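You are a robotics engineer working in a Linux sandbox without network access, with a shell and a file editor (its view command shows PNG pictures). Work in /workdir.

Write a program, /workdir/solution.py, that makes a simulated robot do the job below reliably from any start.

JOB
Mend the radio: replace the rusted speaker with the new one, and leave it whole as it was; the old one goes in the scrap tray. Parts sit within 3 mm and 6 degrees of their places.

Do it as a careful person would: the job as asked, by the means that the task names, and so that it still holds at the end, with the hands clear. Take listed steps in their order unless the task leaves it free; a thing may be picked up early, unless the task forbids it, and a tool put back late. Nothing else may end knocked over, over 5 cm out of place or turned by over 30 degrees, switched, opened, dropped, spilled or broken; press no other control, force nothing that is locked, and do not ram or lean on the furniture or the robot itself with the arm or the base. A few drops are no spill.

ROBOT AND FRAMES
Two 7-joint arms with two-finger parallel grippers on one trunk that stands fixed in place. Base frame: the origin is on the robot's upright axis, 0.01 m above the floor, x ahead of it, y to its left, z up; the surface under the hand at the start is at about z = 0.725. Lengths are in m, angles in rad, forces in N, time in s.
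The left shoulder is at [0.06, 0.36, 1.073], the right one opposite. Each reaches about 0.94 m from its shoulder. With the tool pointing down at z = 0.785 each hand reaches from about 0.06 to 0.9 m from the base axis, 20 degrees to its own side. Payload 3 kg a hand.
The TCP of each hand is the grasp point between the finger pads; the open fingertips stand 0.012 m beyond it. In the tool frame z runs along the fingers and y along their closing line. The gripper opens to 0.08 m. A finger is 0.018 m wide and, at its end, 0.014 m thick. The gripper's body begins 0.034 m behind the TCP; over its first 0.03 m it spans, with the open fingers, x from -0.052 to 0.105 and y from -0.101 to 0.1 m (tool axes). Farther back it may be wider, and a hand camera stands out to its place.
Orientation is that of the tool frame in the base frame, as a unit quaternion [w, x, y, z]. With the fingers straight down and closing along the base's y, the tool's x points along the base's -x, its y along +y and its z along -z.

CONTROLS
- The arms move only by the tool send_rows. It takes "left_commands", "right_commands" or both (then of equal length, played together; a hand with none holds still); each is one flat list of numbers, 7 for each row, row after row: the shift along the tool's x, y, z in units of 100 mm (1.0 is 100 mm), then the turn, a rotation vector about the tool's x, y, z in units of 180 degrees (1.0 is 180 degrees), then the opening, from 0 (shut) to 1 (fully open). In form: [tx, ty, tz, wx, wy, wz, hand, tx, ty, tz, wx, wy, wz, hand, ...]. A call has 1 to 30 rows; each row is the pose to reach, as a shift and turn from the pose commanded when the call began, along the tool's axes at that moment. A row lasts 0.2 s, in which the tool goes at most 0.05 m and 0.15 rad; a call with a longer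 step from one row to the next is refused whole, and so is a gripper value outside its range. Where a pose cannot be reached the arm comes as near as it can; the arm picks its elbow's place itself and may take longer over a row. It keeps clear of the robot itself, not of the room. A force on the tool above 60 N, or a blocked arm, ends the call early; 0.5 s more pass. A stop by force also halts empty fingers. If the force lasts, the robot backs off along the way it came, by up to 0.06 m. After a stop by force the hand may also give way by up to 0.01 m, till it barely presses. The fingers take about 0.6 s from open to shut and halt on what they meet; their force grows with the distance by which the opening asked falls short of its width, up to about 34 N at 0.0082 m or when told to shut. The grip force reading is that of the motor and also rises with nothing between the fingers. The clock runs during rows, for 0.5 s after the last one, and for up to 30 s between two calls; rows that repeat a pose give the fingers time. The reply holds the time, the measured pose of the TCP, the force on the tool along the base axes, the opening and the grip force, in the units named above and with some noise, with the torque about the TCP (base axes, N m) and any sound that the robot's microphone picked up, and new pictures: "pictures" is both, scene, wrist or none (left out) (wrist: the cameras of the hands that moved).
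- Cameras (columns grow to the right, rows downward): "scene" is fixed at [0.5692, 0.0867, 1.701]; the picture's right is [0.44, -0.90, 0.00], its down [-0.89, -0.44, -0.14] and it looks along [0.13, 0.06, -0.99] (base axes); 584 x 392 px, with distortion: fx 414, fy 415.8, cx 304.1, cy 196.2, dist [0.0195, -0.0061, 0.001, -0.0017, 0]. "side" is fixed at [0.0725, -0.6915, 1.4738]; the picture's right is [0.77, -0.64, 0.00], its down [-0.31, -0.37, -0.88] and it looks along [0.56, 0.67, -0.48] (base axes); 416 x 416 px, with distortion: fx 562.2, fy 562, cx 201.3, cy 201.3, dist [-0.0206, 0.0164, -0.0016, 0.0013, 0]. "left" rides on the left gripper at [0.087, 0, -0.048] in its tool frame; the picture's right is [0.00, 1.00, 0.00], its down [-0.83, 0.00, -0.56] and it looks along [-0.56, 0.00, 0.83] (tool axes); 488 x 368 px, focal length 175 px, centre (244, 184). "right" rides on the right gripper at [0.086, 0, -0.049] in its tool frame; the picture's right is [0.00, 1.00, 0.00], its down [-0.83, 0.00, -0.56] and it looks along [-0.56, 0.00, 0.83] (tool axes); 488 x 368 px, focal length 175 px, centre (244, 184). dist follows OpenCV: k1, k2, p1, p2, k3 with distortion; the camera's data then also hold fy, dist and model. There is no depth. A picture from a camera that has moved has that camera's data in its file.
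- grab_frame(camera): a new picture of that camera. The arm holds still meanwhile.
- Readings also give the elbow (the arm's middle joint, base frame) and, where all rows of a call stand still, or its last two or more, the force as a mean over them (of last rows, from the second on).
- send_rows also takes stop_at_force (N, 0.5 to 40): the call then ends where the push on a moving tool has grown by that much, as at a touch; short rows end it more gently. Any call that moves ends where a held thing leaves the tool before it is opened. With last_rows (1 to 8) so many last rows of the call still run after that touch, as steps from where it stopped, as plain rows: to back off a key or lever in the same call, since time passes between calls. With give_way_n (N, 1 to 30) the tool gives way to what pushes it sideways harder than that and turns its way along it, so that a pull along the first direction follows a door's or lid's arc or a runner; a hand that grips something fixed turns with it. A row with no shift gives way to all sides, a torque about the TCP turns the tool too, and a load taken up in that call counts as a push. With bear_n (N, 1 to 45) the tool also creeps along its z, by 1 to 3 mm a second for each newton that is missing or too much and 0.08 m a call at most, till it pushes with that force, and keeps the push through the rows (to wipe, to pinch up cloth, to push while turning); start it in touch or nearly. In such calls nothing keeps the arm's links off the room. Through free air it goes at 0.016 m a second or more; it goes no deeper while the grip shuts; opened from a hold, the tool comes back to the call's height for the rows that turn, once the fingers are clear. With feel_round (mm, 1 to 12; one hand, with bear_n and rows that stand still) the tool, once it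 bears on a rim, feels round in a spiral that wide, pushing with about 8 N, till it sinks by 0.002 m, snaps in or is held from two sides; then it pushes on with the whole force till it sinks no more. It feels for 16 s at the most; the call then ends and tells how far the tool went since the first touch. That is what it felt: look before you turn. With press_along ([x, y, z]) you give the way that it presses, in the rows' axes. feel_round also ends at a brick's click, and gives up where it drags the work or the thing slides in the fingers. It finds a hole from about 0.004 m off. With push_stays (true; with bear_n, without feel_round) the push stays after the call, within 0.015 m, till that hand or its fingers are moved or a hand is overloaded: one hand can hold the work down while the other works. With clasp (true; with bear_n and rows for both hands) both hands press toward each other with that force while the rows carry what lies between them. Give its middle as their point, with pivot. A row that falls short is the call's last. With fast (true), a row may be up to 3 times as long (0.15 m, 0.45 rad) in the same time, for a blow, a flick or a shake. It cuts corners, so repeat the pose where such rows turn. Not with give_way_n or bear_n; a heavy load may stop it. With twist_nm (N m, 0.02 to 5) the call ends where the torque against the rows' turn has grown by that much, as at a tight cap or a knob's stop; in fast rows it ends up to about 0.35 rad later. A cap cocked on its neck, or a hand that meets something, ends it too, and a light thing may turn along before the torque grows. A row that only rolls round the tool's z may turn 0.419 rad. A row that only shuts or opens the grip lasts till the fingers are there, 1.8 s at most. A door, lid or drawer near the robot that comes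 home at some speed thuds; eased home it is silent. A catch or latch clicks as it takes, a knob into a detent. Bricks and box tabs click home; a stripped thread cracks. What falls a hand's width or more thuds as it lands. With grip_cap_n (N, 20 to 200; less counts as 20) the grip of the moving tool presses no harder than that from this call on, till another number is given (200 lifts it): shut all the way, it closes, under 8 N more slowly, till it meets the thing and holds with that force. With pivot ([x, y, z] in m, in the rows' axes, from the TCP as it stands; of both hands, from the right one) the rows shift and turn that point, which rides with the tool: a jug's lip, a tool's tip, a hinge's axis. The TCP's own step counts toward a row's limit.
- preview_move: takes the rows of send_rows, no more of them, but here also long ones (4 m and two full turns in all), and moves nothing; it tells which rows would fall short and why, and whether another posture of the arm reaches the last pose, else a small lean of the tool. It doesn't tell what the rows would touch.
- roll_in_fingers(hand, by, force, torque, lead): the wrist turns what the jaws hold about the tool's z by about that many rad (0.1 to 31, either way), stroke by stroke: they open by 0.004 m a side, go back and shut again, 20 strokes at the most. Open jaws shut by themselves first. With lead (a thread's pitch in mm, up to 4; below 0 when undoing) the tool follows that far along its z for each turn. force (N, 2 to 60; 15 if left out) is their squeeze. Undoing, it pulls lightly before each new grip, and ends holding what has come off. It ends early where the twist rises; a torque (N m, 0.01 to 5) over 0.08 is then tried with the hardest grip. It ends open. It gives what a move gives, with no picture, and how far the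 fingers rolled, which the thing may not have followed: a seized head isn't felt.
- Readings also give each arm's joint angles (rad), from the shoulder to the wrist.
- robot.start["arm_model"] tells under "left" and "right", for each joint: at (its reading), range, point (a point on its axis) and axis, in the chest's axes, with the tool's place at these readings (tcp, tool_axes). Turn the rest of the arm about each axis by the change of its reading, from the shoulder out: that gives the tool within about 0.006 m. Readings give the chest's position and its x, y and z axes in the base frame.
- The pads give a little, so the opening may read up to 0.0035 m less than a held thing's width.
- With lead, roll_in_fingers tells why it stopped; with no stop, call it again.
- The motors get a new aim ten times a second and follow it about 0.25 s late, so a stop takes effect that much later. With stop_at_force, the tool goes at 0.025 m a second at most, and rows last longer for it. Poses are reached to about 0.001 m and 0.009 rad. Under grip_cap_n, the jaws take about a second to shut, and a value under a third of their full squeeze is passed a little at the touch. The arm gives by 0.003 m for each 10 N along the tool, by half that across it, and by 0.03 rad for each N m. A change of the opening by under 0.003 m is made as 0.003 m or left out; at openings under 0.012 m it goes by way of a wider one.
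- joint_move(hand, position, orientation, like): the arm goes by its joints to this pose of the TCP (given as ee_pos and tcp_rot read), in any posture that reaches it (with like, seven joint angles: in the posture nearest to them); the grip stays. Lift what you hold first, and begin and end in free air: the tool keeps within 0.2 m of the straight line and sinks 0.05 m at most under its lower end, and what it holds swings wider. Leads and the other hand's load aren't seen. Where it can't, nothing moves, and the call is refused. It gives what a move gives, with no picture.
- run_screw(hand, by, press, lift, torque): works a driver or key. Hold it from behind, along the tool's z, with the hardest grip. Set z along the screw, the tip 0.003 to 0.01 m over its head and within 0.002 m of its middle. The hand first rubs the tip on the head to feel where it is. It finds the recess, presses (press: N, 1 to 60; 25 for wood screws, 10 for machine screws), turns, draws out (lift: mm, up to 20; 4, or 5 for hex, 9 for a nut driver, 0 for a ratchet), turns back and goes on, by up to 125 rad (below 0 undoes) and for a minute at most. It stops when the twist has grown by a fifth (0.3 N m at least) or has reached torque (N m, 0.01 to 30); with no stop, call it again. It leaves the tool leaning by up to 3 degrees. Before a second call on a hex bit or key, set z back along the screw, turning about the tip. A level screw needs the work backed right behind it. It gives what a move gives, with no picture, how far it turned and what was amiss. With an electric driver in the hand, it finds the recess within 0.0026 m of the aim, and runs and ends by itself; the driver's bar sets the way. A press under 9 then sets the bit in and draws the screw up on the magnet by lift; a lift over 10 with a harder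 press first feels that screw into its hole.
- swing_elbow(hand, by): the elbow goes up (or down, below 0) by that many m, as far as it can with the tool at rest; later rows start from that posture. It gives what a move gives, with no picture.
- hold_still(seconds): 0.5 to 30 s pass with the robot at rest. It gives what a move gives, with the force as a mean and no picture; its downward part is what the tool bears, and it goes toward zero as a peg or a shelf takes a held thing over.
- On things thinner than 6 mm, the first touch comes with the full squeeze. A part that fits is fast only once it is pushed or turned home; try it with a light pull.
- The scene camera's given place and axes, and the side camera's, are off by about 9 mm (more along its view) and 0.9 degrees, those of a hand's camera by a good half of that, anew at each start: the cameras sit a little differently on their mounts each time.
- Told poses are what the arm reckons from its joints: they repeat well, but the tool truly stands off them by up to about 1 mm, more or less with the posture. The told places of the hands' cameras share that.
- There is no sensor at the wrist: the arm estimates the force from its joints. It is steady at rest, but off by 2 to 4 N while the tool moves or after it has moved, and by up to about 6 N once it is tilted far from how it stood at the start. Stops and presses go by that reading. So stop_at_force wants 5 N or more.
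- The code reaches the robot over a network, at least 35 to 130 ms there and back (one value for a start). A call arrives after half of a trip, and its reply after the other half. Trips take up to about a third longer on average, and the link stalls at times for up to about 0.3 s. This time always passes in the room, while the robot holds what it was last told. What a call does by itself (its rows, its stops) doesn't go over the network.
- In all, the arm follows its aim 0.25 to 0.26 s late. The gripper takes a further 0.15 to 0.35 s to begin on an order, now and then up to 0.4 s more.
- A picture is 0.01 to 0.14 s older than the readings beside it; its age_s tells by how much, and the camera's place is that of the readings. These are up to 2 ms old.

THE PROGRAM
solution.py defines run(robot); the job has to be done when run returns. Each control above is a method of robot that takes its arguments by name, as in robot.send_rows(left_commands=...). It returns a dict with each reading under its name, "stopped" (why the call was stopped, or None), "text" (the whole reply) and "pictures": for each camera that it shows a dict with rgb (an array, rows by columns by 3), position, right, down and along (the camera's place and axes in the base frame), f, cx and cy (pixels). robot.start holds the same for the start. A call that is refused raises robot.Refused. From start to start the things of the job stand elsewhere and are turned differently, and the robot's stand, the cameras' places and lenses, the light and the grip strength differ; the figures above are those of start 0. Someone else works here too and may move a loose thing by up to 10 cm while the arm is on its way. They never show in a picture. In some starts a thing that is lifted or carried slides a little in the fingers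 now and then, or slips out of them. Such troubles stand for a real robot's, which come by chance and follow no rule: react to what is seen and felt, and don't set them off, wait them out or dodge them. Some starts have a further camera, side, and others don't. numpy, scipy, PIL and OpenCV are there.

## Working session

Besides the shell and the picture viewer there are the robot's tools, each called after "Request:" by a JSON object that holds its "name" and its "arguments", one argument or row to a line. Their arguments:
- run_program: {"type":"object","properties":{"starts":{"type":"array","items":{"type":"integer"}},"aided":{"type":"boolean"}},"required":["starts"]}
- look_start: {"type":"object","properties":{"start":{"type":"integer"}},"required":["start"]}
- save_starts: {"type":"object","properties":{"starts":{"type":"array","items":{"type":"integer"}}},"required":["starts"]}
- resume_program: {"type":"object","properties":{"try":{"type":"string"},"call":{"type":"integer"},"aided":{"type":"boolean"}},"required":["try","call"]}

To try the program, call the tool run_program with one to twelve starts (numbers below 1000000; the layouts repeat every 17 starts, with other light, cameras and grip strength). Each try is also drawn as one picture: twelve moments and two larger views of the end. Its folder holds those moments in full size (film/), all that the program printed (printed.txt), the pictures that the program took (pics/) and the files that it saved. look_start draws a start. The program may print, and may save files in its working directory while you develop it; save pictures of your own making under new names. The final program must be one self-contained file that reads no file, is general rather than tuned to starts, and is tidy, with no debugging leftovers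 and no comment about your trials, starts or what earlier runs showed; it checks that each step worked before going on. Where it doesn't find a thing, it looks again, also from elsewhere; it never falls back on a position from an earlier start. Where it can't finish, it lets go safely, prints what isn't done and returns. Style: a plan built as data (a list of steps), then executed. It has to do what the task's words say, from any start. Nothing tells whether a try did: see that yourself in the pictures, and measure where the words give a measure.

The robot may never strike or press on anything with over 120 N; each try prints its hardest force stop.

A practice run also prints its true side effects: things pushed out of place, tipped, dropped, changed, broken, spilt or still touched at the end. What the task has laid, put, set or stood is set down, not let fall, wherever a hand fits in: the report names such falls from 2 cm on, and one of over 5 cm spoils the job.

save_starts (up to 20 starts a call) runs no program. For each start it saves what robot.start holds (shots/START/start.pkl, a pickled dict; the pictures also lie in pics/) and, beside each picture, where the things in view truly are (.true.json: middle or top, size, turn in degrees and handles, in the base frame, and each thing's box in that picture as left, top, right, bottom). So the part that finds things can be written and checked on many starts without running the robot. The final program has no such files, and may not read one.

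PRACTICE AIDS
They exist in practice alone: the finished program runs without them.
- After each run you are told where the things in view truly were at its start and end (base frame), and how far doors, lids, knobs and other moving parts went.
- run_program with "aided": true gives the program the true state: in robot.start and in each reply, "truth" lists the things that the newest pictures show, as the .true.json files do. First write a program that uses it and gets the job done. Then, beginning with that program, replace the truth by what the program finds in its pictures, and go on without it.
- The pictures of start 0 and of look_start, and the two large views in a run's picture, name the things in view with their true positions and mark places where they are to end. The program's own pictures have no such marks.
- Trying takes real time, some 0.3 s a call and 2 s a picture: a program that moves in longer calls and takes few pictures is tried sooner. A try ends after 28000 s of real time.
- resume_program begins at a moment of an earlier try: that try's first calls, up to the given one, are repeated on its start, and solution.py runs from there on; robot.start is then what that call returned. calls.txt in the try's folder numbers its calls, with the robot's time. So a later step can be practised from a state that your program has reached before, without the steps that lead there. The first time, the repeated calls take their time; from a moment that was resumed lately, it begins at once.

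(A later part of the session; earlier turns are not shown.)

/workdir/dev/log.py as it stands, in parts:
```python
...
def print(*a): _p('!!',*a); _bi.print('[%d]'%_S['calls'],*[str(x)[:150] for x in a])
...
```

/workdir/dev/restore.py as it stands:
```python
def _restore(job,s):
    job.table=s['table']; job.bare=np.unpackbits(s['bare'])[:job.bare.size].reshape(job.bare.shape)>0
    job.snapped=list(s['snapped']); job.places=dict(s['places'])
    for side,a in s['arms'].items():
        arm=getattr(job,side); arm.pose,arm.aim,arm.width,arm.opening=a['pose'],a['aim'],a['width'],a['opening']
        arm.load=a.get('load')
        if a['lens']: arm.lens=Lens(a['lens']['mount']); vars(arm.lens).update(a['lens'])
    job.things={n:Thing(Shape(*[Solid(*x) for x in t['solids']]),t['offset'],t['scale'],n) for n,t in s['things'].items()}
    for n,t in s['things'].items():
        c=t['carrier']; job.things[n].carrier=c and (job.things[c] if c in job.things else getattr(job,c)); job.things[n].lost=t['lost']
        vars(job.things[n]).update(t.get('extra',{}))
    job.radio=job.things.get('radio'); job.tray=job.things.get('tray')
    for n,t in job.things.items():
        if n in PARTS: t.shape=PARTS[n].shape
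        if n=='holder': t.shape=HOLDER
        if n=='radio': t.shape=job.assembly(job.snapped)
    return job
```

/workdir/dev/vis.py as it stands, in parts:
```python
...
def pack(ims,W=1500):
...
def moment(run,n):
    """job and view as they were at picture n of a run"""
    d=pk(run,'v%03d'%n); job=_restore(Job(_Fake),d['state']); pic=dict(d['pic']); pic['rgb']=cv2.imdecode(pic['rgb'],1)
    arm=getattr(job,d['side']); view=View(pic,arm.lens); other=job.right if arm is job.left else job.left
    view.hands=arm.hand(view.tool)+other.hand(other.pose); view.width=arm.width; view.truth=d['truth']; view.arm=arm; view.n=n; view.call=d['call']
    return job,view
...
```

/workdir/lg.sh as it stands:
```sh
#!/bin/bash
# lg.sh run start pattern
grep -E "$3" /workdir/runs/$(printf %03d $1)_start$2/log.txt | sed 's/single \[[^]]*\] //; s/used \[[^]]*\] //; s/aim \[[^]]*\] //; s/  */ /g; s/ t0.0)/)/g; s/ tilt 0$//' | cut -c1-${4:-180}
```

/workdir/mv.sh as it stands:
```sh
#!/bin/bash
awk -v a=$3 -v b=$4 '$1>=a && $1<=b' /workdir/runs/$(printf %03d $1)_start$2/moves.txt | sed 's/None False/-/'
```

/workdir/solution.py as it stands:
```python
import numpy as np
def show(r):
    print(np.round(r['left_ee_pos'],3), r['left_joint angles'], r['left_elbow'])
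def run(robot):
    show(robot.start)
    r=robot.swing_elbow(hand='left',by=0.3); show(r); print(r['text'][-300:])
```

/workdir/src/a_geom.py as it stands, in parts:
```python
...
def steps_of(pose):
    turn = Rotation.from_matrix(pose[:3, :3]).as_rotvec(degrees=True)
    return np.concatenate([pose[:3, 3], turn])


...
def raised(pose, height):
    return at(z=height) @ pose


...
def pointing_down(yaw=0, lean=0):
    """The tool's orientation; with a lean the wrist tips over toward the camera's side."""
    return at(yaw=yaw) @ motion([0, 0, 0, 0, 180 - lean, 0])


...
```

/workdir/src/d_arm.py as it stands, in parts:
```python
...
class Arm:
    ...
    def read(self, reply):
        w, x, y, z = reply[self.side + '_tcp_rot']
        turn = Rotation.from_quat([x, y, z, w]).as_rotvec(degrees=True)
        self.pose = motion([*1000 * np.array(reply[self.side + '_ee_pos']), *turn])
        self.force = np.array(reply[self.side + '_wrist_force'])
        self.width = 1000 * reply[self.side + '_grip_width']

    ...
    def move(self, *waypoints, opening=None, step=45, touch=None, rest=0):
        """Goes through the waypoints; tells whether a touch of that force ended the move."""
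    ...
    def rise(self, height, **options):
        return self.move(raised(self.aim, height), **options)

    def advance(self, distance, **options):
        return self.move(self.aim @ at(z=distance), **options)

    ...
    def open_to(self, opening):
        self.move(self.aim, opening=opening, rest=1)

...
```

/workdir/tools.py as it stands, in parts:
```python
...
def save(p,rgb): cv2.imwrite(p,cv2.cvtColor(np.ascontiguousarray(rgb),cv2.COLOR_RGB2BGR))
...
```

```bash
cd /workdir; for s in 104 112; do ./lg.sh 31 $s ' radio \(|track v(9|10|11|101|102|103) radio' | tail -12 | head -7; ./lg.sh 31 $s '.' | sed -n '/STEP radio to holder/,$p' | grep -v settle| head -42; done
```

```text
 25 radio (807.5 122.2 744.4 y-9.1) s 0.9664 lens [ 7.15 4.22 -3.14 -0.36 0.25 0.01] TRUE d[ 0.4 0.3 -0.1] yaw-0.1
 63 let_go radio (693.1 104.8 736.4 y-9.1) held at [ 0.38 0.11 0.28 0.17 -0.25 0.32] push -4.4
 74 radio (693.2 104.9 736.4 y-9.0) s 0.9659 lens [ 7.04 4.64 -3.38 -0.1 0.21 -0.08] TRUE d[-0. -0.1 -0.1] yaw-0.0
 74 track v9 radio True (807.3 122.8 744.4 y-9.0) joint [-0.3 0.61 0.07] e0.75 c0.68 e0.85 c0.68 TRUE d[114.1 17.9 7.9] yaw-0.0
 74 track v10 radio True (807.2 122.1 744.4 y-9.0) joint [ 0.02 -0.76 0.04] e0.84 c0.82 e0.84 c0.82 TRUE d[114. 17.1 7.9] yaw+0.0
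 74 track v11 radio True (807.2 122.1 744.4 y-9.0) joint [-0.02 -0.03 0. ] e0.82 c0.81 e0.82 c0.81 TRUE d[113.9 17.1 7.9] yaw+0.0
 424 let_go radio (807.2 122.1 744.4 y-9.0) held at [ 0.16 -1.48 2.2 -0.77 -0.09 -0.23] push 1.9
 404 == STEP radio to holder t=645 real 482 cpu 37
 406 track v76 radio True (694.1 97.6 736.4 y-7.7) joint [ 0.32 -0.7 0.06] e0.85 c0.81 e0.86 c0.80 TRUE d[-0.2 -0.2 -0.1] yaw+0.3
 409 still v77 radio True e0.77 c0.67 TRUE d[-0.2 -0.2 -0.1] yaw+0.3
 411 grasp radio left (42, 23, 64, -90, 0) dw -0.4 off [ 0.15 -0.82 0.18]
 414 held v78 radio wide [0.25 0.17 1.09] e0.59 c0.27 e0.68 c0.26 TRUE d[-0.2 0.6 0.1] yaw-0.0
 419 !! lower_into radio False touch at [ 0.35 -1.03 2.51 -0.93 -0.01 -0.03]
 421 held v79 radio wide [ 0.12 0.06 -0.35] e0.70 c0.25 e0.69 c0.25 TRUE d[0.2 0.4 0.9] yaw-0.0 tilt 1
 424 lower_into radio True touch at [ 0.16 -1.48 2.2 -0.77 -0.09 -0.23]
 424 let_go radio (807.2 122.1 744.4 y-9.0) held at [ 0.16 -1.48 2.2 -0.77 -0.09 -0.23] push 1.9
 428 track v80 radio True (808.1 121.2 744.4 y-8.1) joint [ 1.05 -0.67 0.82] e0.18 c0.19 e0.58 c0.83 TRUE d[ 0.1 1.4 -1.1] yaw+0.9 tilt 2
 428 == STEP clear hands t=680 real 520 cpu 38
 429 !! The radio is mended.
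 125 radio (790.3 222.3 733.0 y-2.7) s 0.9402 lens [-4.52 0.44 -5.47 0.75 -0.51 -0.13] TRUE d[ 0.4 1.5 -0.3] yaw+0.3
 175 radio (790.2 222.3 733.2 y-2.7) s 0.9401 lens [-4.85 0.38 -5.49 0.71 -0.39 -0.2 ] TRUE d[ 0.3 1.4 -0.1] yaw+0.3
 225 radio (790.3 222.3 733.2 y-2.6) s 0.9390 lens [-4.96 0.33 -5.36 0.65 -0.32 -0.2 ] TRUE d[ 0.3 1.4 -0.1] yaw+0.4
 273 let_go radio (676.6 120.0 725.2 y-2.6) held at [ 0.06 -0.1 0.51 -0.16 -0. 0.09] push -1.9
 284 radio (677.0 120.2 725.2 y-3.1) s 0.9405 lens [-3.87 0.55 -5.65 0.83 -0.8 0.03] TRUE d[ 0.4 1.3 -0.1] yaw-0.1
 284 track v101 radio True (789.9 222.5 733.2 y-3.0) joint [-0.36 0.15 -0.4 ] e0.85 c0.76 e0.85 c0.76 TRUE d[113.3 103.6 7.9] yaw+0.0
 284 track v102 radio True (789.9 222.2 733.2 y-3.0) joint [ 0.04 -0.31 0.02] e0.91 c0.87 e0.91 c0.87 TRUE d[113.3 103.3 7.9] yaw+0.0
 635 == STEP radio to holder t=1139 real 921 cpu 193
 637 track v175 radio True (672.4 122.2 725.2 y-4.1) joint [-0.82 0.07 0.08] e0.81 c0.88 e0.81 c0.85 TRUE d[-0.2 1.3 -0.1] yaw-0.1
 642 still v176 radio True e0.78 c0.80 TRUE d[-0.2 1.3 -0.1] yaw-0.1
 644 grasp radio left (42, 23, 64, -90, 0) dw -0.4 off [-0.22 0.37 -0.23]
 647 held v177 radio wide [-0.46 -0.13 0.29] e0.67 c0.63 e0.67 c0.62 TRUE d[-0.5 1.2 -0.2] yaw-0.4
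 655 !! lower_into radio False touch at [ 0.71 -0.55 13.15 -0.21 -0.15 0.21]
 657 held v178 radio wide [0.01 0.1 0.22] e0.66 c0.58 e0.66 c0.58 TRUE d[ 0.2 1.1 -0.4] yaw-0.4
 669 !! lower_into radio False touch at [ 1.34 0.54 12.99 0.06 -0.04 0.06]
 671 let_go radio (676.4 118.6 725.2 y-2.9) held at [-0.26 -0.01 -0.15 -0.02 0.04 -0.35] push -1.8
 674 track v179 radio True (675.5 118.6 725.2 y-2.9) joint [-0.86 0.01 0.06] e0.78 c0.82 e0.77 c0.83 TRUE d[-0.2 0.8 -0.1] yaw+0.1
 676 track v180 radio True (675.5 118.7 725.2 y-2.9) joint [-0.08 0.03 -0.02] e0.83 c0.87 e0.83 c0.86 TRUE d[-0.3 0.8 -0.1] yaw+0.1
 681 still v181 radio True e0.78 c0.81 TRUE d[-0.3 0.8 -0.1] yaw+0.1
 683 grasp radio left (42, 23, 64, -90, 0) dw -0.4 off [ 0.4 -0.06 -0.33]
 686 held v182 radio wide [-0.1 -0.09 0.26] e0.65 c0.64 e0.67 c0.63 TRUE d[-0.2 1.1 0.2] yaw-0.3
 692 !! lower_into radio False touch at [ 0.97 -0.22 13.07 0.1 -0.05 0.22]
 694 held v183 radio wide [ 0.01 -0.05 0.06] e0.64 c0.62 e0.65 c0.62 TRUE d[-0.1 0.9 0.2] yaw-0.4
 701 !! lower_into radio False touch at [-0.35 0.92 4.98 0.29 -0.03 0.03]
 703 let_go radio (675.8 118.0 725.2 y-2.9) held at [-0.28 -0.07 0.45 -0.12 0.04 -0.38] push -1.3
 706 track v184 radio True (676.1 118.8 725.2 y-3.1) joint [ 0.27 0.82 -0.12] e0.54 c0.80 e0.80 c0.83 TRUE d[ 0.5 0.9 -0.1] yaw-0.1
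 708 track v185 radio True (676.0 118.7 725.2 y-3.0) joint [-0.02 -0.1 0.01] e0.83 c0.86 e0.83 c0.86 TRUE d[ 0.4 0.8 -0.1] yaw-0.0
 712 still v186 radio True e0.78 c0.80 TRUE d[ 0.4 0.8 -0.1] yaw-0.0
 714 grasp radio left (42, 23, 64, -90, 0) dw -0.4 off [ 0.73 -0.5 0.17]
 717 held v187 radio wide [-0.23 0.11 0.51] e0.64 c0.44 e0.63 c0.42 TRUE d[-0.7 1.2 0.4] yaw-0.6 tilt 1
 726 !! lower_into radio False touch at [ 0.76 -1.01 13.02 0.07 -0.37 0.45]
 728 held v188 radio wide [0.01 0.16 0.38] e0.65 c0.68 e0.66 c0.67 TRUE d[-0.1 1.3 0. ] yaw-0.1
 736 !! lower_into radio False touch at [ 1.12 -0.07 13.16 0.05 0.22 -0.04]
 736 !! radio to holder: the radio does not go into its holder
 739 let_go radio (675.5 119.0 725.2 y-2.9) held at [ 0.02 0.09 0.09 0.14 -0.18 -0.13] push -3.3
 742 track v189 radio True (675.9 118.8 725.2 y-2.9) joint [ 0.45 -0.1 0.05] e0.78 c0.83 e0.79 c0.83 TRUE d[ 0.2 1. -0.1] yaw+0.1
 744 track v190 radio True (675.9 118.9 725.2 y-2.9) joint [-0.03 0.1 0.01] e0.83 c0.87 e0.82 c0.86 TRUE d[ 0.1 1.1 -0.1] yaw+0.1
 748 still v191 radio True e0.77 c0.82 TRUE d[ 0.1 1.1 -0.1] yaw+0.1
 750 grasp radio left (42, 23, 64, -90, 0) dw -0.4 off [ 0.72 0.44 -0.13]
 753 held v192 radio wide [-0.08 -0.13 0.18] e0.63 c0.62 e0.64 c0.62 TRUE d[0.4 1.5 0.6] yaw-0.2
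 761 lower_into radio True touch at [-0.8 -0.1 2.03 -0.3 -0.32 0.03]
 761 let_go radio (790.0 222.1 733.2 y-2.9) held at [-0.8 -0.1 2.03 -0.3 -0.32 0.03] push -2.5
 765 track v193 radio True (789.9 222.2 733.2 y-2.5) joint [-0.12 0.11 0.44] e0.82 c0.86 e0.82 c0.86 TRUE d[-0.2 1.4 -0.1] yaw-0.5
 765 == STEP clear hands t=1303 real 1112 cpu 200
 766 !! The radio is mended.
```

```bash
cd /workdir; ./mv.sh 31 104 411 426; ./mv.sh 31 112 645 669; ./lg.sh 31 112 settle | tail -12; ./lg.sh 31 104 'settle|lower_into' | tail -32
```

```text
411 left open_to 2 - aim (699.6 137.8 771.6 y-97.7 t0.0) pose (700.4 137.5 771.8 y-97.7 t0.1) F -1 -0 0.5 w 61.4
412 left rise 4 - aim (699.6 137.8 783.7 y-97.7 t0.0) pose (700.1 137.2 783.2 y-97.9 t0.2) F -1 -0 -4.2 w 61.4
413 left travel 11 - aim (813.5 162.0 805.8 y-99.0 t0.1) pose (814.3 161.3 805.8 y-98.8 t0.5) F -0 -1 -4.2 w 61.4
415 left lower_into 1 - aim (813.5 161.8 804.2 y-98.7 t0.3) pose (814.3 161.5 804.3 y-98.8 t0.5) F -0 -0 -4.0 w 61.4
416 left rise 3 7 False aim (813.5 161.8 796.2 y-98.7 t0.3) pose (814.4 160.8 796.3 y-98.8 t0.5) F 0 -1 -4.8 w 61.4
417 left settle 1 - aim (813.1 162.3 796.1 y-98.7 t0.4) pose (813.3 161.7 796.1 y-98.8 t0.2) F -1 -0 -4.3 w 61.4
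418 left rise 7 7 True aim (813.1 162.3 781.5 y-98.7 t0.4) pose (813.8 161.3 781.5 y-98.8 t1.2) F -0 0 -3.0 w 61.4
419 left rise 5 - aim (813.1 162.3 805.0 y-98.7 t0.4) pose (813.4 162.0 804.9 y-98.8 t0.7) F 0 -0 -4.3 w 61.4
420 left travel 4 - aim (813.5 161.8 805.6 y-98.7 t0.3) pose (813.6 160.9 805.9 y-98.8 t0.5) F -0 1 -4.6 w 61.4
422 left lower_into 1 - aim (813.4 161.6 804.4 y-98.7 t0.2) pose (813.5 161.0 804.3 y-98.8 t0.4) F -0 0 -4.0 w 61.4
423 left rise 2 7 False aim (813.4 161.6 796.4 y-98.7 t0.2) pose (813.5 161.2 795.9 y-98.8 t0.3) F -0 0 -3.6 w 61.4
424 left rise 7 7 False aim (813.4 161.6 779.3 y-98.7 t0.2) pose (813.5 160.6 781.5 y-98.9 t1.0) F -1 0 1.9 w 61.7
425 left open_to 2 - aim (813.4 161.6 779.3 y-98.7 t0.2) pose (813.0 160.5 781.6 y-98.8 t1.1) F -0 -0 -0.5 w 77.5
426 left advance 6 - aim (813.4 161.8 824.3 y-98.7 t0.2) pose (813.6 161.2 823.8 y-98.8 t0.5) F -1 0 -1.3 w 77.5
645 left rise 4 - aim (676.0 162.6 771.8 y-93.8 t0.0) pose (675.2 161.4 771.3 y-94.0 t0.2) F -1 1 -2.4 w 59.8
646 left travel 12 - aim (792.0 261.8 793.6 y-92.9 t0.0) pose (791.3 260.1 793.2 y-93.1 t0.4) F 1 1 -2.4 w 59.8
648 left lower_into 1 - aim (792.2 262.3 791.6 y-92.6 t0.1) pose (791.4 260.8 792.1 y-93.1 t0.2) F 1 2 -2.1 w 59.8
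649 left rise 2 7 False aim (792.2 262.3 783.6 y-92.6 t0.1) pose (792.2 260.5 783.9 y-93.1 t0.2) F -1 1 -1.7 w 59.8
650 left settle 1 - aim (792.1 263.1 783.4 y-92.4 t0.2) pose (791.8 261.6 783.7 y-92.5 t0.3) F -0 2 -1.1 w 59.8
651 left settle 1 - aim (792.3 263.4 783.3 y-92.5 t0.4) pose (791.9 261.8 783.8 y-92.6 t0.1) F -1 2 -1.6 w 59.8
652 left settle 1 - aim (792.4 263.7 783.2 y-92.5 t0.4) pose (791.9 261.8 783.7 y-92.6 t0.1) F -1 2 -1.6 w 59.8
653 left settle 1 - aim (792.5 263.9 783.2 y-92.5 t0.4) pose (792.2 262.2 783.5 y-92.4 t0.1) F -1 2 -2.4 w 59.8
654 left rise 7 7 True aim (792.5 263.9 780.4 y-92.5 t0.4) pose (792.6 261.8 780.4 y-92.4 t0.4) F -1 1 -1.3 w 59.8
655 left rise 5 - aim (792.5 263.9 803.6 y-92.5 t0.4) pose (791.9 262.5 803.1 y-92.4 t0.3) F 0 1 -2.2 w 59.8
656 left travel 4 - aim (792.2 262.3 793.4 y-92.6 t0.1) pose (792.0 260.1 793.0 y-93.1 t0.2) F 0 -0 -2.4 w 59.8
658 left lower_into 1 - aim (792.2 262.3 791.5 y-92.6 t0.1) pose (791.8 260.3 791.4 y-93.0 t0.2) F 1 -1 -2.1 w 59.8
659 left rise 3 7 False aim (792.2 262.3 783.5 y-92.6 t0.1) pose (792.0 260.5 783.1 y-93.1 t0.2) F 0 0 -2.4 w 59.8
660 left settle 1 - aim (792.3 263.1 783.8 y-92.3 t0.2) pose (792.0 261.5 782.8 y-92.4 t0.3) F -1 1 -1.9 w 59.8
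661 left settle 1 - aim (792.4 263.5 784.1 y-92.4 t0.4) pose (791.9 261.7 784.0 y-92.6 t0.2) F -1 0 -2.3 w 59.8
662 left settle 1 - aim (792.6 263.8 783.9 y-92.4 t0.4) pose (791.8 261.7 783.8 y-92.4 t0.3) F -1 -0 -2.2 w 59.8
663 left settle 1 - aim (792.8 264.1 783.7 y-92.4 t0.4) pose (792.0 262.8 783.6 y-92.6 t0.3) F -1 0 -2.1 w 59.8
664 left settle 1 - aim (792.9 263.8 783.7 y-92.4 t0.3) pose (792.0 261.8 783.8 y-92.4 t0.3) F -1 -0 -2.2 w 59.8
665 left settle 1 - aim (793.0 264.1 783.6 y-92.5 t0.3) pose (792.0 261.8 783.6 y-92.4 t0.3) F -1 -0 -2.0 w 59.8
666 left settle 1 - aim (793.1 264.3 783.5 y-92.6 t0.3) pose (792.5 262.2 783.3 y-93.1 t0.3) F -1 0 -3.1 w 59.8
667 left settle 1 - aim (792.9 264.3 783.7 y-92.3 t0.3) pose (792.4 262.4 783.0 y-92.6 t0.4) F -1 1 -2.4 w 59.8
668 left rise 7 7 True aim (792.9 264.3 780.4 y-92.3 t0.3) pose (793.5 262.7 780.4 y-92.5 t0.1) F -0 1 -1.0 w 59.8
669 left rise 5 - aim (792.9 264.3 803.6 y-92.3 t0.3) pose (792.7 263.1 803.3 y-92.6 t0.3) F 0 2 -1.8 w 59.8
 631 settle left 2 [ 0.13 -0.27 -0.61 -0.25 -0.07 0.2 ] spare 164
 641 settle left 2 [-0.14 0.06 0.19 0.16 -0.01 0.16] spare 157
 653 settle left 4 [ 0.05 -0.05 -0.07 0.06 -0.03 0.21] spare 63
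 667 settle left 8 [-0.15 -0.19 -0.53 0.13 0.18 -0.02] spare 63
 680 settle left 2 [ 0.39 -0.16 0.4 0.07 -0.41 -0.02] spare 154
 690 settle left 2 [ 0.31 -0.29 0.17 -0.03 -0.34 0.06] spare 63
 699 settle left 3 [-0.47 0.01 0.2 0.36 -0.14 0.03] spare 63
 711 settle left 1 [ 0.85 -0.11 -0.2 0.07 -0.25 0.04] spare 153
 724 settle left 5 [ 0.26 -0.02 -0.1 -0.03 0.03 0.28] spare 63
 734 settle left 4 [ 0.43 0.01 -0.08 -0.38 -0.05 -0.04] spare 62
 747 settle left 1 [ 0.22 0.27 -0.7 0.24 -0.25 -0.12] spare 153
 760 settle left 5 [-0.29 -0.28 0.77 0.07 0.06 0.19] spare 64
 218 settle left 0 [ 0.01 0.33 0.23 0.03 0.34 -0.11] spare 109
 233 settle left 0 [-0.04 0.29 0.23 -0.12 -0.11 0.12] spare 72
 243 settle left 2 [ 0.39 0.04 -0.22 -0.11 0.14 0.02] spare 106
 244 lower_into new speaker True touch at [ 0.75 -0.63 0.21 -0.1 -0.25 0.02]
 252 settle left 0 [ 0.4 0.73 -0.02 -0.11 0.12 -0.19] spare 169
 260 settle left 0 [ 0.3 0.16 0.17 -0.11 0.05 -0.12] spare 105
 262 !! lower_into ring False touch at [ 1.42 -0.83 9.06 -0.11 -0.05 -0.12]
 269 settle left 3 [ 0.1 -0.46 -0.22 -0.11 0.05 0.02] spare 106
 270 lower_into ring True touch at [ 0.16 -0.37 0.18 -0.1 -0.17 0.02]
 280 settle left 2 [ 0.58 -0.41 -0.64 0.02 0.23 -0.06] spare 47
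 288 settle left 0 [ 0.11 0.01 -0.21 0.03 -0.02 -0.28] spare 118
 289 lower_into board True touch at [ 0.77 -0.41 0.34 0.03 0.02 -0.28]
 298 settle left 1 [-0.51 -0.11 0.37 -0.22 0.13 -0.14] spare 190
 314 settle left 8 [-0.29 -0.29 -0.11 0.02 0.24 -0.11] spare 114
 315 lower_into can True touch at [ 0.15 -0.15 -0.31 0.02 -0.24 -0.11]
 324 settle left 1 [ 0.09 -0.22 -0.32 0.11 0.4 -0.08] spare 127
 335 settle left 2 [ 0.38 0.18 -0.47 -0.31 -0.08 0.08] spare 125
 336 lower_into chassis True touch at [ 0.86 -0.63 1.28 0.02 0.06 0.01]
 343 settle left 1 [ 0.7 -0.06 0.18 0.1 0.24 -0.26] spare 113
 355 settle left 1 [ 0.08 0.12 0.14 -0.15 0.17 -0.26] spare 48
 366 settle left 3 [ 0.22 0.2 0.2 -0.01 -0.2 -0.09] spare 113
 367 lower_into battery True touch at [ 0.04 -0.48 1.32 0.04 -0. -0.09]
 373 settle left 0 [ 0.87 -0.27 -0.03 0.25 0.06 0. ] spare 111
 383 settle left 1 [ 0.18 0.63 -0.4 -0.33 0.14 -0.23] spare 191
 393 settle left 2 [ 0.34 -0.22 0.17 0.04 0.01 0.06] spare 134
 394 lower_into clip True touch at [ 0.42 0. 1.69 -0.08 -0.01 0.06]
 400 settle left 0 [ 0.35 -0.45 -0.43 0.16 -0.01 0.02] spare 134
 408 settle left 0 [ 0.21 -0.42 -0.73 0.09 0.08 0.04] spare 128
 417 settle left 1 [ 0.14 0.19 -0.07 0.01 -0.13 -0.03] spare 25
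 419 !! lower_into radio False touch at [ 0.35 -1.03 2.51 -0.93 -0.01 -0.03]
 423 settle left 0 [ 0.41 -0.17 -0.47 0.27 0.03 -0.07] spare 25
 424 lower_into radio True touch at [ 0.16 -1.48 2.2 -0.77 -0.09 -0.23]
```

```bash
cd /workdir; cat > dev/x_noise.py <<'E'
def run(robot):
    arm=Arm(robot,'left'); f=open('n.txt','w')
    def e(tag): s=steps_of(inv(arm.aim)@arm.pose); print(tag,np.round((arm.pose-arm.aim)[:3,3],2),np.round(s[3:],2),file=f,flush=True)
    goal=at(680,130,900)@pointing_down()
    arm.move(raised(goal,20),rest=1); e('arr')
    arm.rise(-20,step=4); e('down')
    for i in range(4): arm.read(robot.hold_still(seconds=1)); e('hold')
    for i in range(5): arm.move(arm.aim); e('same')
    for k in range(2):
        for i in range(6): arm.rise(-3,step=4,touch=7); e('d3')
        arm.rise(38); e('up'); arm.rise(-20,step=4); e('down')
    for i in range(6): arm.rise(-3,step=4,touch=7,rest=2); e('d3rest')
    for i in range(5): arm.move(at(y=0.5)@arm.aim); e('y+')
    for i in range(5): arm.move(at(y=-0.5)@arm.aim); e('y-')
    for i in range(5): arm.move(at(x=0.5)@arm.aim); e('x+')
    for i in range(5): arm.move(at(x=-0.5)@arm.aim); e('x-')
    for i in range(3): arm.rise(-10,step=2.5,touch=7); e('d10')
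E
cat src/[a-z]_*.py dev/x_noise.py > solution.py
```

```text
(no output)
```

Request:
{"name": "run_program", "arguments": {
  "starts": [104,112],
  "aided": true
}}

```text
start 104: the program ran to its end; ended at 55 s after 56 calls; force stops 0; side effects: none; picture: runs/033_start104/film.png
truly, at the start (base frame, m): new speaker middle [0.824, -0.044, 0.743], turned -110.0 degrees; radio chassis middle [0.807, 0.122, 0.784], turned -99.0 degrees; flat battery pack middle [0.803, 0.098, 0.786], turned -99.0 degrees; belt clip middle [0.812, 0.156, 0.8], turned -99.0 degrees; scrap tray top [0.742, 0.355, 0.74], turned -99.0 degrees; scrap tray middle [0.742, 0.355, 0.747], turned -99.0 degrees; log book middle [0.558, -0.335, 0.745], turned -95.0 degrees; radio housing middle [0.814, 0.173, 0.773], turned -99.0 degrees
truly, at the end (base frame, m): new speaker middle [0.824, -0.044, 0.743], turned -110.0 degrees; radio chassis middle [0.807, 0.122, 0.784], turned -99.0 degrees; flat battery pack middle [0.803, 0.098, 0.786], turned -99.0 degrees; belt clip middle [0.812, 0.156, 0.8], turned -99.0 degrees; scrap tray top [0.742, 0.355, 0.74], turned -99.0 degrees; radio housing middle [0.814, 0.173, 0.773], turned -99.0 degrees; scrap tray middle [0.742, 0.355, 0.747], turned -99.0 degrees; log book middle [0.558, -0.335, 0.745], turned -95.0 degrees; radio service leaflet middle [1.051, 0.115, 0.876], turned -97.0 degrees

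start 112: the program ran to its end; ended at 56 s after 56 calls; force stops 0; side effects: none; picture: runs/033_start112/film.png
truly, at the start (base frame, m): new speaker middle [0.637, 0.04, 0.731], turned -89.0 degrees; radio chassis middle [0.79, 0.221, 0.772], turned -93.0 degrees; flat battery pack middle [0.789, 0.198, 0.774], turned -93.0 degrees; belt clip middle [0.792, 0.254, 0.788], turned -93.0 degrees; scrap tray top [0.701, 0.445, 0.729], turned -93.0 degrees; scrap tray middle [0.701, 0.445, 0.737], turned -93.0 degrees; log book middle [0.592, -0.26, 0.735], turned -89.0 degrees; radio housing middle [0.791, 0.271, 0.761], turned -93.0 degrees
truly, at the end (base frame, m): new speaker middle [0.637, 0.04, 0.731], turned -89.0 degrees; radio chassis middle [0.79, 0.221, 0.772], turned -93.0 degrees; flat battery pack middle [0.789, 0.198, 0.774], turned -93.0 degrees; belt clip middle [0.792, 0.254, 0.788], turned -93.0 degrees; scrap tray top [0.701, 0.445, 0.729], turned -93.0 degrees; radio housing middle [0.791, 0.271, 0.761], turned -93.0 degrees; radio service leaflet middle [1.013, 0.22, 0.866], turned -81.0 degrees; scrap tray middle [0.701, 0.445, 0.737], turned -93.0 degrees; log book middle [0.592, -0.26, 0.735], turned -89.0 degrees
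```

```bash
cd /workdir; paste runs/033_start104/n.txt runs/033_start112/n.txt | sed 's/  */ /g; s/\[ /[/g'
```

```text
arr [-0.3 -0.2 -0.2] [0. 0. 0.]	arr [-0.3 -0.4 -0. ] [-0. 0.11 -0.11]
down [0. 0.1 -0.4] [0. 0. 0.]	down [-0.3 -0.5 0.2] [-0. 0.11 -0.11]
hold [0. 0. -0.2] [0. 0. 0.]	hold [-0.3 -0.5 0.4] [-0. 0.11 -0.11]
hold [0. 0. -0.2] [0. 0. 0.]	hold [-0.3 -0.5 0.4] [-0. 0.11 -0.11]
hold [0. 0. -0.2] [0. 0. 0.]	hold [-0.3 -0.5 0.4] [-0. 0.11 -0.11]
hold [0. 0. -0.2] [0. 0. 0.]	hold [-0.3 -0.5 0.4] [-0. 0.11 -0.11]
same [0. 0. -0.2] [0. 0. 0.]	same [-0.3 -0.5 0.4] [-0. 0.11 -0.11]
same [0. 0. -0.2] [0. 0. 0.]	same [-0.3 -0.5 0.4] [-0. 0.11 -0.11]
same [0. 0. -0.2] [0. 0. 0.]	same [-0.3 -0.5 0.4] [-0. 0.11 -0.11]
same [0. 0. -0.2] [0. 0. 0.]	same [-0.3 -0.5 0.4] [-0. 0.11 -0.11]
same [0. 0. -0.2] [0. 0. 0.]	same [-0.3 -0.5 0.4] [-0. 0.11 -0.11]
d3 [-0.2 -0.1 0.1] [0. 0. 0.]	d3 [-0.7 -0.3 0.1] [-0. 0.11 -0.11]
d3 [0. 0. -0.4] [0. 0. 0.]	d3 [-0.4 -0.2 0.1] [-0. 0.11 -0.11]
d3 [0.4 -0.3 -0.1] [0. 0. 0.]	d3 [-0.5 -0.6 0.1] [-0. 0. -0.11]
d3 [0.4 -0.4 0.3] [0. 0. 0.]	d3 [-0.3 -0.2 0.1] [-0. 0. -0.11]
d3 [-0.3 -0.2 -0.4] [0. 0. 0.]	d3 [-0.5 -0.4 -0.1] [-0. 0.11 -0.11]
d3 [-0.2 -0.3 -0.6] [0. 0. 0.]	d3 [-0.3 -0.4 -0.1] [-0. 0.11 -0.11]
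up [0. -0.1 -0.7] [0. 0. 0.]	up [-0.4 0. -0. ] [-0. 0.11 -0.11]
down [0.3 -0.2 0.1] [0. 0. 0.]	down [0.1 -0.1 0.4] [-0. 0. -0.11]
d3 [-0.1 -0.1 0. ] [0. 0. 0.]	d3 [-0.1 0. 0.2] [-0. 0.11 -0.11]
d3 [0.3 -0.1 -0.4] [0. 0. 0.]	d3 [-0.1 -0.1 0.1] [-0. 0.11 -0.11]
d3 [0.4 -0.2 -0.4] [0. 0. 0.]	d3 [0.3 0. -0. ] [-0. 0.11 -0.11]
d3 [-0.2 -0.6 0. ] [0. 0. 0.]	d3 [0.1 -0.1 0.1] [-0. 0. -0.11]
d3 [-0.1 -0.2 -0.2] [0. 0. 0.]	d3 [0.2 -0.2 0.1] [-0. 0. -0.11]
d3 [-0.3 -0.3 0. ] [0. 0. 0.]	d3 [0.1 -0.3 0.1] [-0. 0.11 -0.11]
up [-0.7 0.3 -1.2] [0. 0. 0.]	up [-0.1 0.4 -0.3] [-0. 0.11 -0.11]
down [-0.1 0.1 0. ] [0. 0. 0.]	down [0. 0.3 -0.1] [-0. 0.11 -0.11]
d3rest [-0.1 0.1 0.1] [0. 0. 0.]	d3rest [0.2 0.5 -0.3] [-0. 0.11 -0.11]
d3rest [0.1 0. 0.3] [0. 0. 0.]	d3rest [0.4 -0.1 0.3] [-0. 0.11 -0.11]
d3rest [-0.2 0.2 0. ] [0. 0. 0.]	d3rest [0.3 0.5 0.7] [-0. 0.11 -0.11]
d3rest [0. 0. 0.3] [0. 0. 0.]	d3rest [-0.7 0.1 -0.1] [-0. 0. -0.11]
d3rest [0. 0. -0.2] [0. 0. 0.]	d3rest [-0.7 0.1 0.6] [-0. 0.11 -0.11]
d3rest [0. 0. -0.3] [0. 0. 0.]	d3rest [-0.6 0. 0.6] [-0. 0.11 -0.11]
y+ [-0.3 0.4 -0.3] [0. 0. 0.]	y+ [-0.5 -0.5 0.7] [-0. 0. -0.11]
y+ [-0.2 -0.1 -0.2] [0. 0. 0.]	y+ [-0.6 0.2 0.7] [-0. 0.11 -0.11]
y+ [-0.2 -0.6 -0.3] [0. 0. 0.]	y+ [-0.6 -0.4 0.8] [-0. 0. -0.11]
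y+ [-0.3 0. 0. ] [0. 0. 0.]	y+ [-0.5 0.2 0.5] [-0. 0.11 -0.11]
y+ [-0.3 -0.6 0. ] [0. 0. 0.]	y+ [-0.4 -0.4 0.6] [-0. 0. -0.11]
y- [-0.3 0. 0. ] [0. 0. 0.]	y- [-0.5 0.1 0.5] [-0. 0.11 -0.11]
y- [-0.3 0.5 0. ] [0. 0. 0.]	y- [-0.4 -0.5 0.6] [-0. 0. -0.11]
y- [0. -0.3 0. ] [0. -0. 0.11]	y- [-0.4 0.1 0.5] [-0. 0.11 -0.11]
y- [0. 0.4 0. ] [0. 0. 0.]	y- [-0.3 -0.2 0.5] [-0. 0. -0.11]
y- [0.2 -0.1 -0.1] [0. -0. 0.11]	y- [-0.3 0.3 0.4] [-0. 0.11 -0.11]
x+ [-0.4 0. -0.2] [0. 0. 0.]	x+ [0.1 0.1 0.6] [-0. 0.11 -0.11]
x+ [0.1 0.4 -0.2] [0. 0. 0.]	x+ [-0.4 0.1 0.5] [-0. 0.11 -0.11]
x+ [-0.5 0.4 -0.2] [0. 0. 0.]	x+ [0. 0.2 0.6] [-0. 0.11 -0.11]
x+ [-0.4 0.5 -0.2] [0. 0. 0.]	x+ [-0.5 0.2 0.6] [-0. 0.11 -0.11]
x+ [0. 0.4 0.1] [0. 0. 0.]	x+ [-0.2 0. 0.6] [-0. 0.11 -0.11]
x- [-0.3 0.1 -0.1] [0. 0. 0.]	x- [-0.3 0.1 0.4] [-0. 0. -0.11]
x- [0.2 0.1 0. ] [0. 0. 0.]	x- [0.1 0.1 0.4] [-0. 0. -0.11]
x- [-0.3 -0.3 -0.1] [0. 0. 0.]	x- [-0.5 0.2 0.5] [-0. 0. -0.11]
x- [0.2 -0.3 0. ] [0. 0. 0.]	x- [0. 0.2 0.5] [-0. 0. -0.11]
x- [-0.4 -0.1 0. ] [0. 0. 0.]	x- [-0.4 0.2 0.4] [-0. 0.11 -0.11]
d10 [-0.2 -0.3 0.5] [0. -0. 0.11]	d10 [-0.4 0.1 -0. ] [-0. 0. -0.11]
d10 [-0.4 -0.3 0.1] [0. -0. 0.11]	d10 [-0.6 0.1 -0.1] [-0. 0.11 -0.11]
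d10 [-0.2 -0.6 0.3] [0. -0. 0.11]	d10 [-0.2 0.1 -0.4] [-0. 0. -0.11]
```

```bash
cd /workdir; cat > dev/drift.py <<'E'
import re,sys,numpy as np,cv2
def load(d):
    R=[]
    for l in open('/workdir/runs/%s/moves.txt'%d):
        w=l.split()
        if w[1]!='left': continue
        a,p=[np.array([float(x.lstrip('yt')) for x in m.split()]) for m in re.findall(r'\(([^)]*)\)',l)[:2]]
        R.append((int(w[0]),w[5]=='True',*(p-a)[:4],*a[:4]))
    return np.array(R)
ims=[]
for d in sys.argv[1:]:
    R=load(d); im=np.full((300,1600,3),255,np.uint8); k=1590/R[-1,0]
    for v in (-2,-1,0,1,2): cv2.line(im,(0,150-v*50),(1600,150-v*50),(200,200,200),1)
    for r in R:
        x=int(r[0]*k)
        if r[1]: cv2.line(im,(x,0),(x,300),(220,220,160),1)
        for v,c in ((r[2],(0,0,255)),(r[3],(0,160,0)),(r[5],(255,0,0))): cv2.circle(im,(x,int(150-50*v)),2,c,-1)
    ims.append(im)
cv2.imwrite('/workdir/tmp/a.png',np.vstack(ims))
E
python3 dev/drift.py 031_start104 031_start112 029_start106
```

```text
(no output)
```

View /workdir/tmp/a.png

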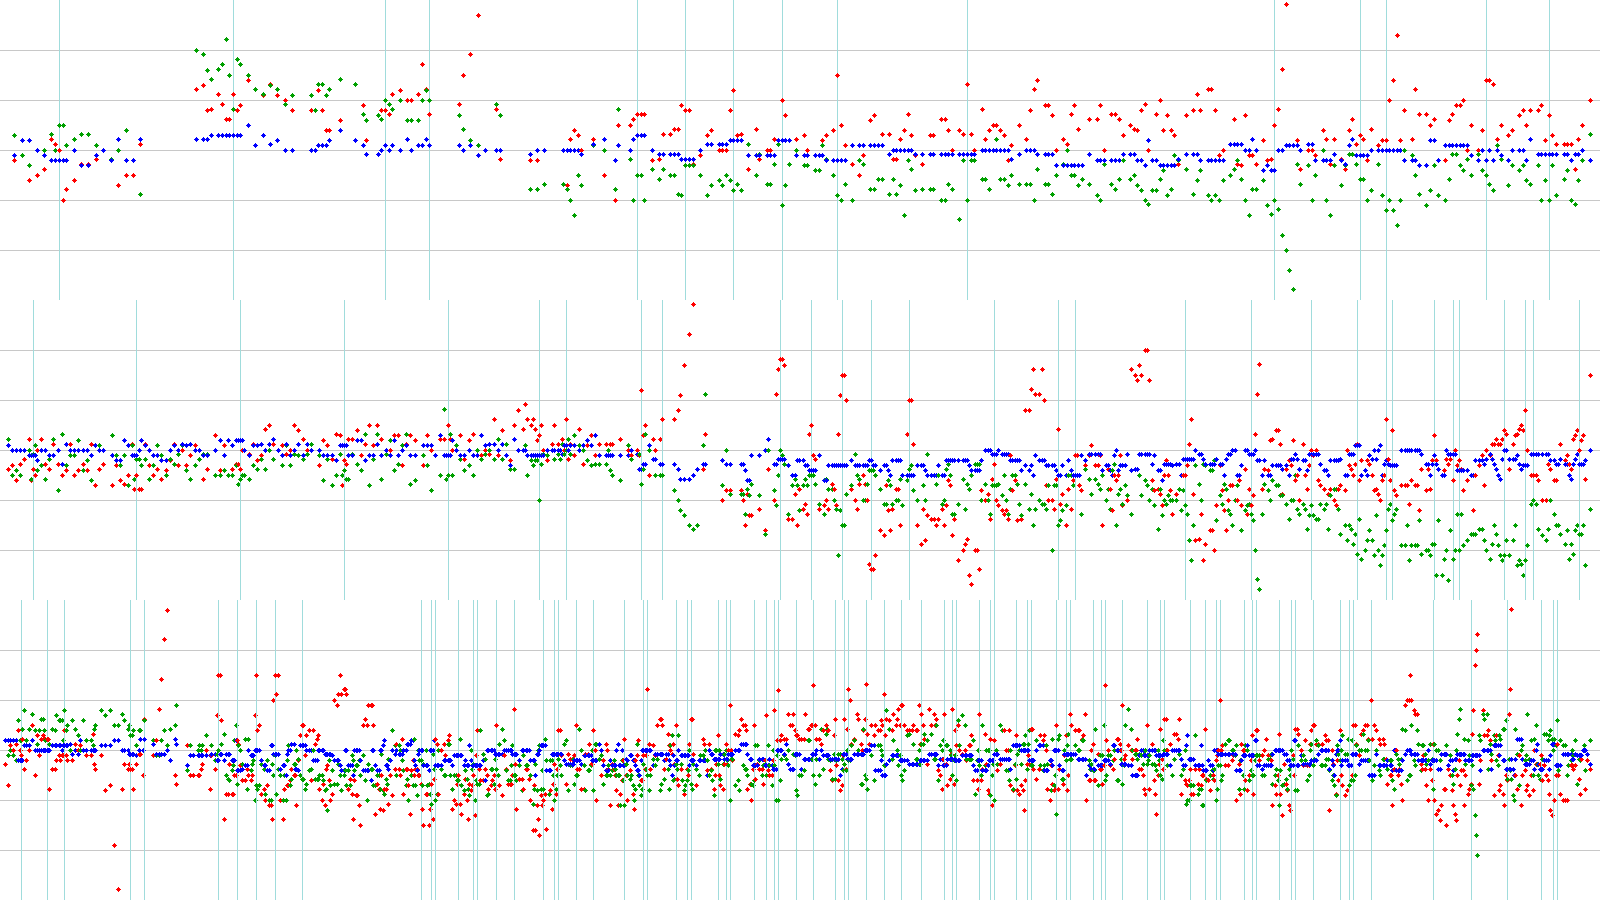

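```bash
cd /workdir; for n in "new speaker" ring board can chassis battery clip radio; do echo -n "$n: "; grep -h "lower_into $n" runs/02[6-9]*/log.txt runs/031*/log.txt | sed -E 's/.*(True|False) touch at \[ *[-0-9.]+ +[-0-9.]+ +([-0-9.]+) +([-0-9.]+).*/\1 \2/' | sed 's/True /T/; s/False /F/' | tr '\n' ' '; echo; done; ./mv.sh 31 104 36 54
```

```text
new speaker: T0.25 T0.23 T0.14 T-0.02 T0.04 T0.24 T0.05 T-0.09 T0.27 T0.03 T0.21 T0.24 
ring: T-0.38 T0.46 T-0.08 T0.17 T-0.08 T0.27 T-0.46 T0.15 T0.18 F9.06 T0.18 F8.91 T0.24 
board: T-0.29 T0.14 T0.14 T0.12 T-0.01 T0.04 T0.1 T-0.22 T0. T0.34 F7.9 T-0.06 
can: T-0.13 T0.02 T-0.21 T-0.21 T0.11 F9.09 F9.22 F9.4 F9.56 F9.31 F9.41 F9.26 F9.25 F9.12 F9.19 F9.16 F9.34 F9.25 F9.22 F9.07 F9.5 F9.36 F9.21 F9.42 F9.33 F9.4 F9.54 F9.58 F9.15 F9.32 F9.28 F9.26 F9.13 F9.23 F9.15 F9.34 F9.3 F9.23 F9.22 F9.23 F8.78 F9.09 F9.1 T-0.3 T-0.11 T-0.17 T0.26 T-0.31 T-0.31 
chassis: T0.61 T1.39 T1.07 T1.79 T0.99 T1.04 T0.85 T0.98 T1.28 T1.28 T0.99 
battery: T1.23 T0.9 T1.19 T1.1 T1.13 T1.05 T0.87 T1.26 T1.32 T1.05 
clip: T1.52 T0.15 T1.32 T0.87 T1.36 T1.29 T1.34 T1.68 T1.69 T1.13 
radio: T1.07 F13.92 T0.83 T-0.64 T-0.12 F14.06 F14.79 T0.22 T0.01 T0.32 T0.08 T0.27 T0.3 T0.07 F2.51 T2.2 F13.15 F12.99 F13.07 F4.98 F13.02 F13.16 T2.03 
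36 left travel 10 - aim (740.5 -24.4 855.6 y55.0 t6.0) pose (740.0 -24.6 855.7 y54.8 t5.9) F -1 -1 -0.7 w 79.9
38 left stand_by 14 - aim (480.0 400.0 956.4 y-45.0 t0.0) pose (480.1 399.1 956.5 y-44.8 t0.1) F 0 0 -1.8 w 79.9
39 right travel 15 - aim (823.6 -43.5 825.4 y36.0 t17.0) pose (823.6 -42.7 825.5 y35.9 t17.0) F 0 2 1.6 w 35.6
41 right poise 1 - aim (822.4 -44.5 825.4 y36.0 t17.0) pose (823.3 -43.9 826.1 y35.9 t17.1) F 0 2 1.4 w 35.6
42 right poise 12 9 False aim (822.4 -44.5 766.6 y36.0 t17.0) pose (822.8 -43.9 766.1 y35.9 t17.0) F 0 1 2.1 w 35.6
44 right rise 4 7 False aim (822.4 -44.5 755.4 y36.0 t17.0) pose (822.7 -43.5 755.7 y35.9 t17.0) F 1 1 2.2 w 35.6
45 right open_to 2 - aim (822.4 -44.5 755.4 y36.0 t17.0) pose (822.7 -43.6 755.7 y35.9 t17.0) F 1 1 2.3 w 20.1
46 right rise 4 - aim (822.4 -44.5 767.4 y36.0 t17.0) pose (823.0 -43.5 767.3 y35.9 t17.0) F 0 0 0.8 w 20.1
47 right travel 20 - aim (612.6 -111.6 771.7 y35.9 t17.0) pose (612.8 -110.9 771.2 y35.9 t17.0) F -0 2 0.0 w 20.1
48 right rise 6 7 True aim (612.6 -111.6 755.8 y35.9 t17.0) pose (613.1 -111.0 755.8 y35.9 t17.0) F 1 2 0.4 w 20.1
49 right open_to 2 - aim (612.6 -111.6 755.8 y35.9 t17.0) pose (613.2 -111.1 755.8 y35.9 t17.0) F 1 2 0.4 w 36.0
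50 right advance 6 - aim (602.0 -119.3 798.8 y35.9 t17.0) pose (602.5 -118.8 798.0 y35.9 t17.0) F 1 2 1.1 w 36.0
52 right stand_by 10 - aim (480.0 -400.0 956.4 y45.0 t0.0) pose (480.5 -398.4 955.3 y45.3 t0.1) F 1 2 -0.2 w 36.0
53 left travel 13 - aim (813.9 162.4 849.6 y-99.0 t0.0) pose (815.1 164.4 850.2 y-98.8 t0.3) F -1 0 -0.9 w 76.9
```

```bash
cd /workdir; cat > dev/x_cling.py <<'E'
def run(robot):
    arm=Arm(robot,'left')
    def e(tag):
        r=robot.grab_frame(camera='left'); tr=r['truth']; tr=tr.get('things') if isinstance(tr,dict) else tr
        print(tag,[(t['centre'],t['tilt']) for t in tr if t['name']=='belt clip'],arm.width)
    e('start'); arm.open_to(0); e('shut')
    for k in range(2):
        arm.advance(40,step=8); arm.rise(-10,step=4,touch=7); arm.open_to(41.6); e('open'); arm.advance(-45,step=8); e('up')
        arm.open_to(0)
        if arm.width<5: break
E
cat src/[a-z]_*.py dev/x_cling.py > solution.py
```

```text
(no output)
```

Request:
{"name": "resume_program", "arguments": {
  "try": "031_start113",
  "call": 92,
  "aided": true
}}

```text
start 113: the program ran to its end; ended at 168 s after 10 calls; force stops 0; side effects: none; picture: runs/034_start113/film.png
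truly, at the start (base frame, m): new speaker middle [0.766, 0.021, 0.747], turned -94.0 degrees; radio chassis middle [0.788, 0.271, 0.789], turned -88.0 degrees; flat battery pack middle [0.789, 0.247, 0.791], turned -88.0 degrees; belt clip middle [0.787, 0.306, 0.806], turned -88.0 degrees; scrap tray top [0.681, 0.488, 0.744], turned -88.0 degrees; scrap tray middle [0.681, 0.488, 0.751], turned -88.0 degrees; log book middle [0.629, -0.224, 0.75], turned -84.0 degrees; radio housing middle [0.785, 0.324, 0.777], turned -88.0 degrees
truly, at the end (base frame, m): new speaker middle [0.628, -0.088, 0.747], turned -94.0 degrees; radio chassis middle [0.653, 0.153, 0.781], turned -88.0 degrees; flat battery pack middle [0.654, 0.128, 0.783], turned -88.0 degrees; belt clip middle [0.591, 0.492, 0.746], turned -89.0 degrees; scrap tray top [0.681, 0.488, 0.744], turned -88.0 degrees; scrap tray middle [0.681, 0.488, 0.751], turned -88.0 degrees; log book middle [0.629, -0.224, 0.75], turned -84.0 degrees; radio housing middle [0.649, 0.205, 0.769], turned -88.0 degrees; yellow t-shirt middle [0.823, -0.347, 0.745], its own corners (two of the hem, then the upper outer ends) [[1.025, -0.061, 0.742], [1.041, -0.559, 0.742], [0.711, -0.718, 0.743], [0.961, -0.045, 0.743]], the middle of its top edge [0.96, -0.43, 0.746], 61% lying open
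start [([0.581, 0.49, 0.784], 3)] 41.6
shut [([0.589, 0.49, 0.784], 2)] 25.6
open [([0.584, 0.468, 0.746], 2)] 41.6
up [([0.583, 0.493, 0.783], 1)] 41.6
```

```bash
cd /workdir; sed -n 88,98p runs/031_start113/calls.txt | tr '\n' ';'; echo; tail -11 runs/034_start113/calls.txt | tr '\n' ';'; cd dev; cat > ../tmp/v.py <<'E'
from vis import *
ims=[]
for n in (26,27):
    job,v=moment((31,113),n); im=(255*np.clip(v.rgb/230.,0,1)**.6).astype(np.uint8)[215:300,125:265]; ims.append(cv2.resize(im,None,fx=6,fy=6,interpolation=cv2.INTER_CUBIC))
save('/workdir/tmp/a.png',pack(ims,1960))
E
cp ../tmp/v.py tmpv.py; python3 tmpv.py
```

```text
88 152.9 s send_rows;89 154.7 s send_rows;90 156.1 s send_rows;91 158.2 s send_rows;92 158.3 s grab_frame;93 160.5 s send_rows;94 161.3 s send_rows;95 164.3 s send_rows;96 164.4 s grab_frame;97 167.3 s send_rows;98 167.4 s grab_frame;
92 158.3 s grab_frame;93 158.4 s grab_frame;94 160.3 s send_rows;95 160.4 s grab_frame;96 162.2 s send_rows;97 163.4 s send_rows;98 164.8 s send_rows;99 164.9 s grab_frame;100 166.8 s send_rows;101 166.9 s grab_frame;102 168.3 s send_rows;
```

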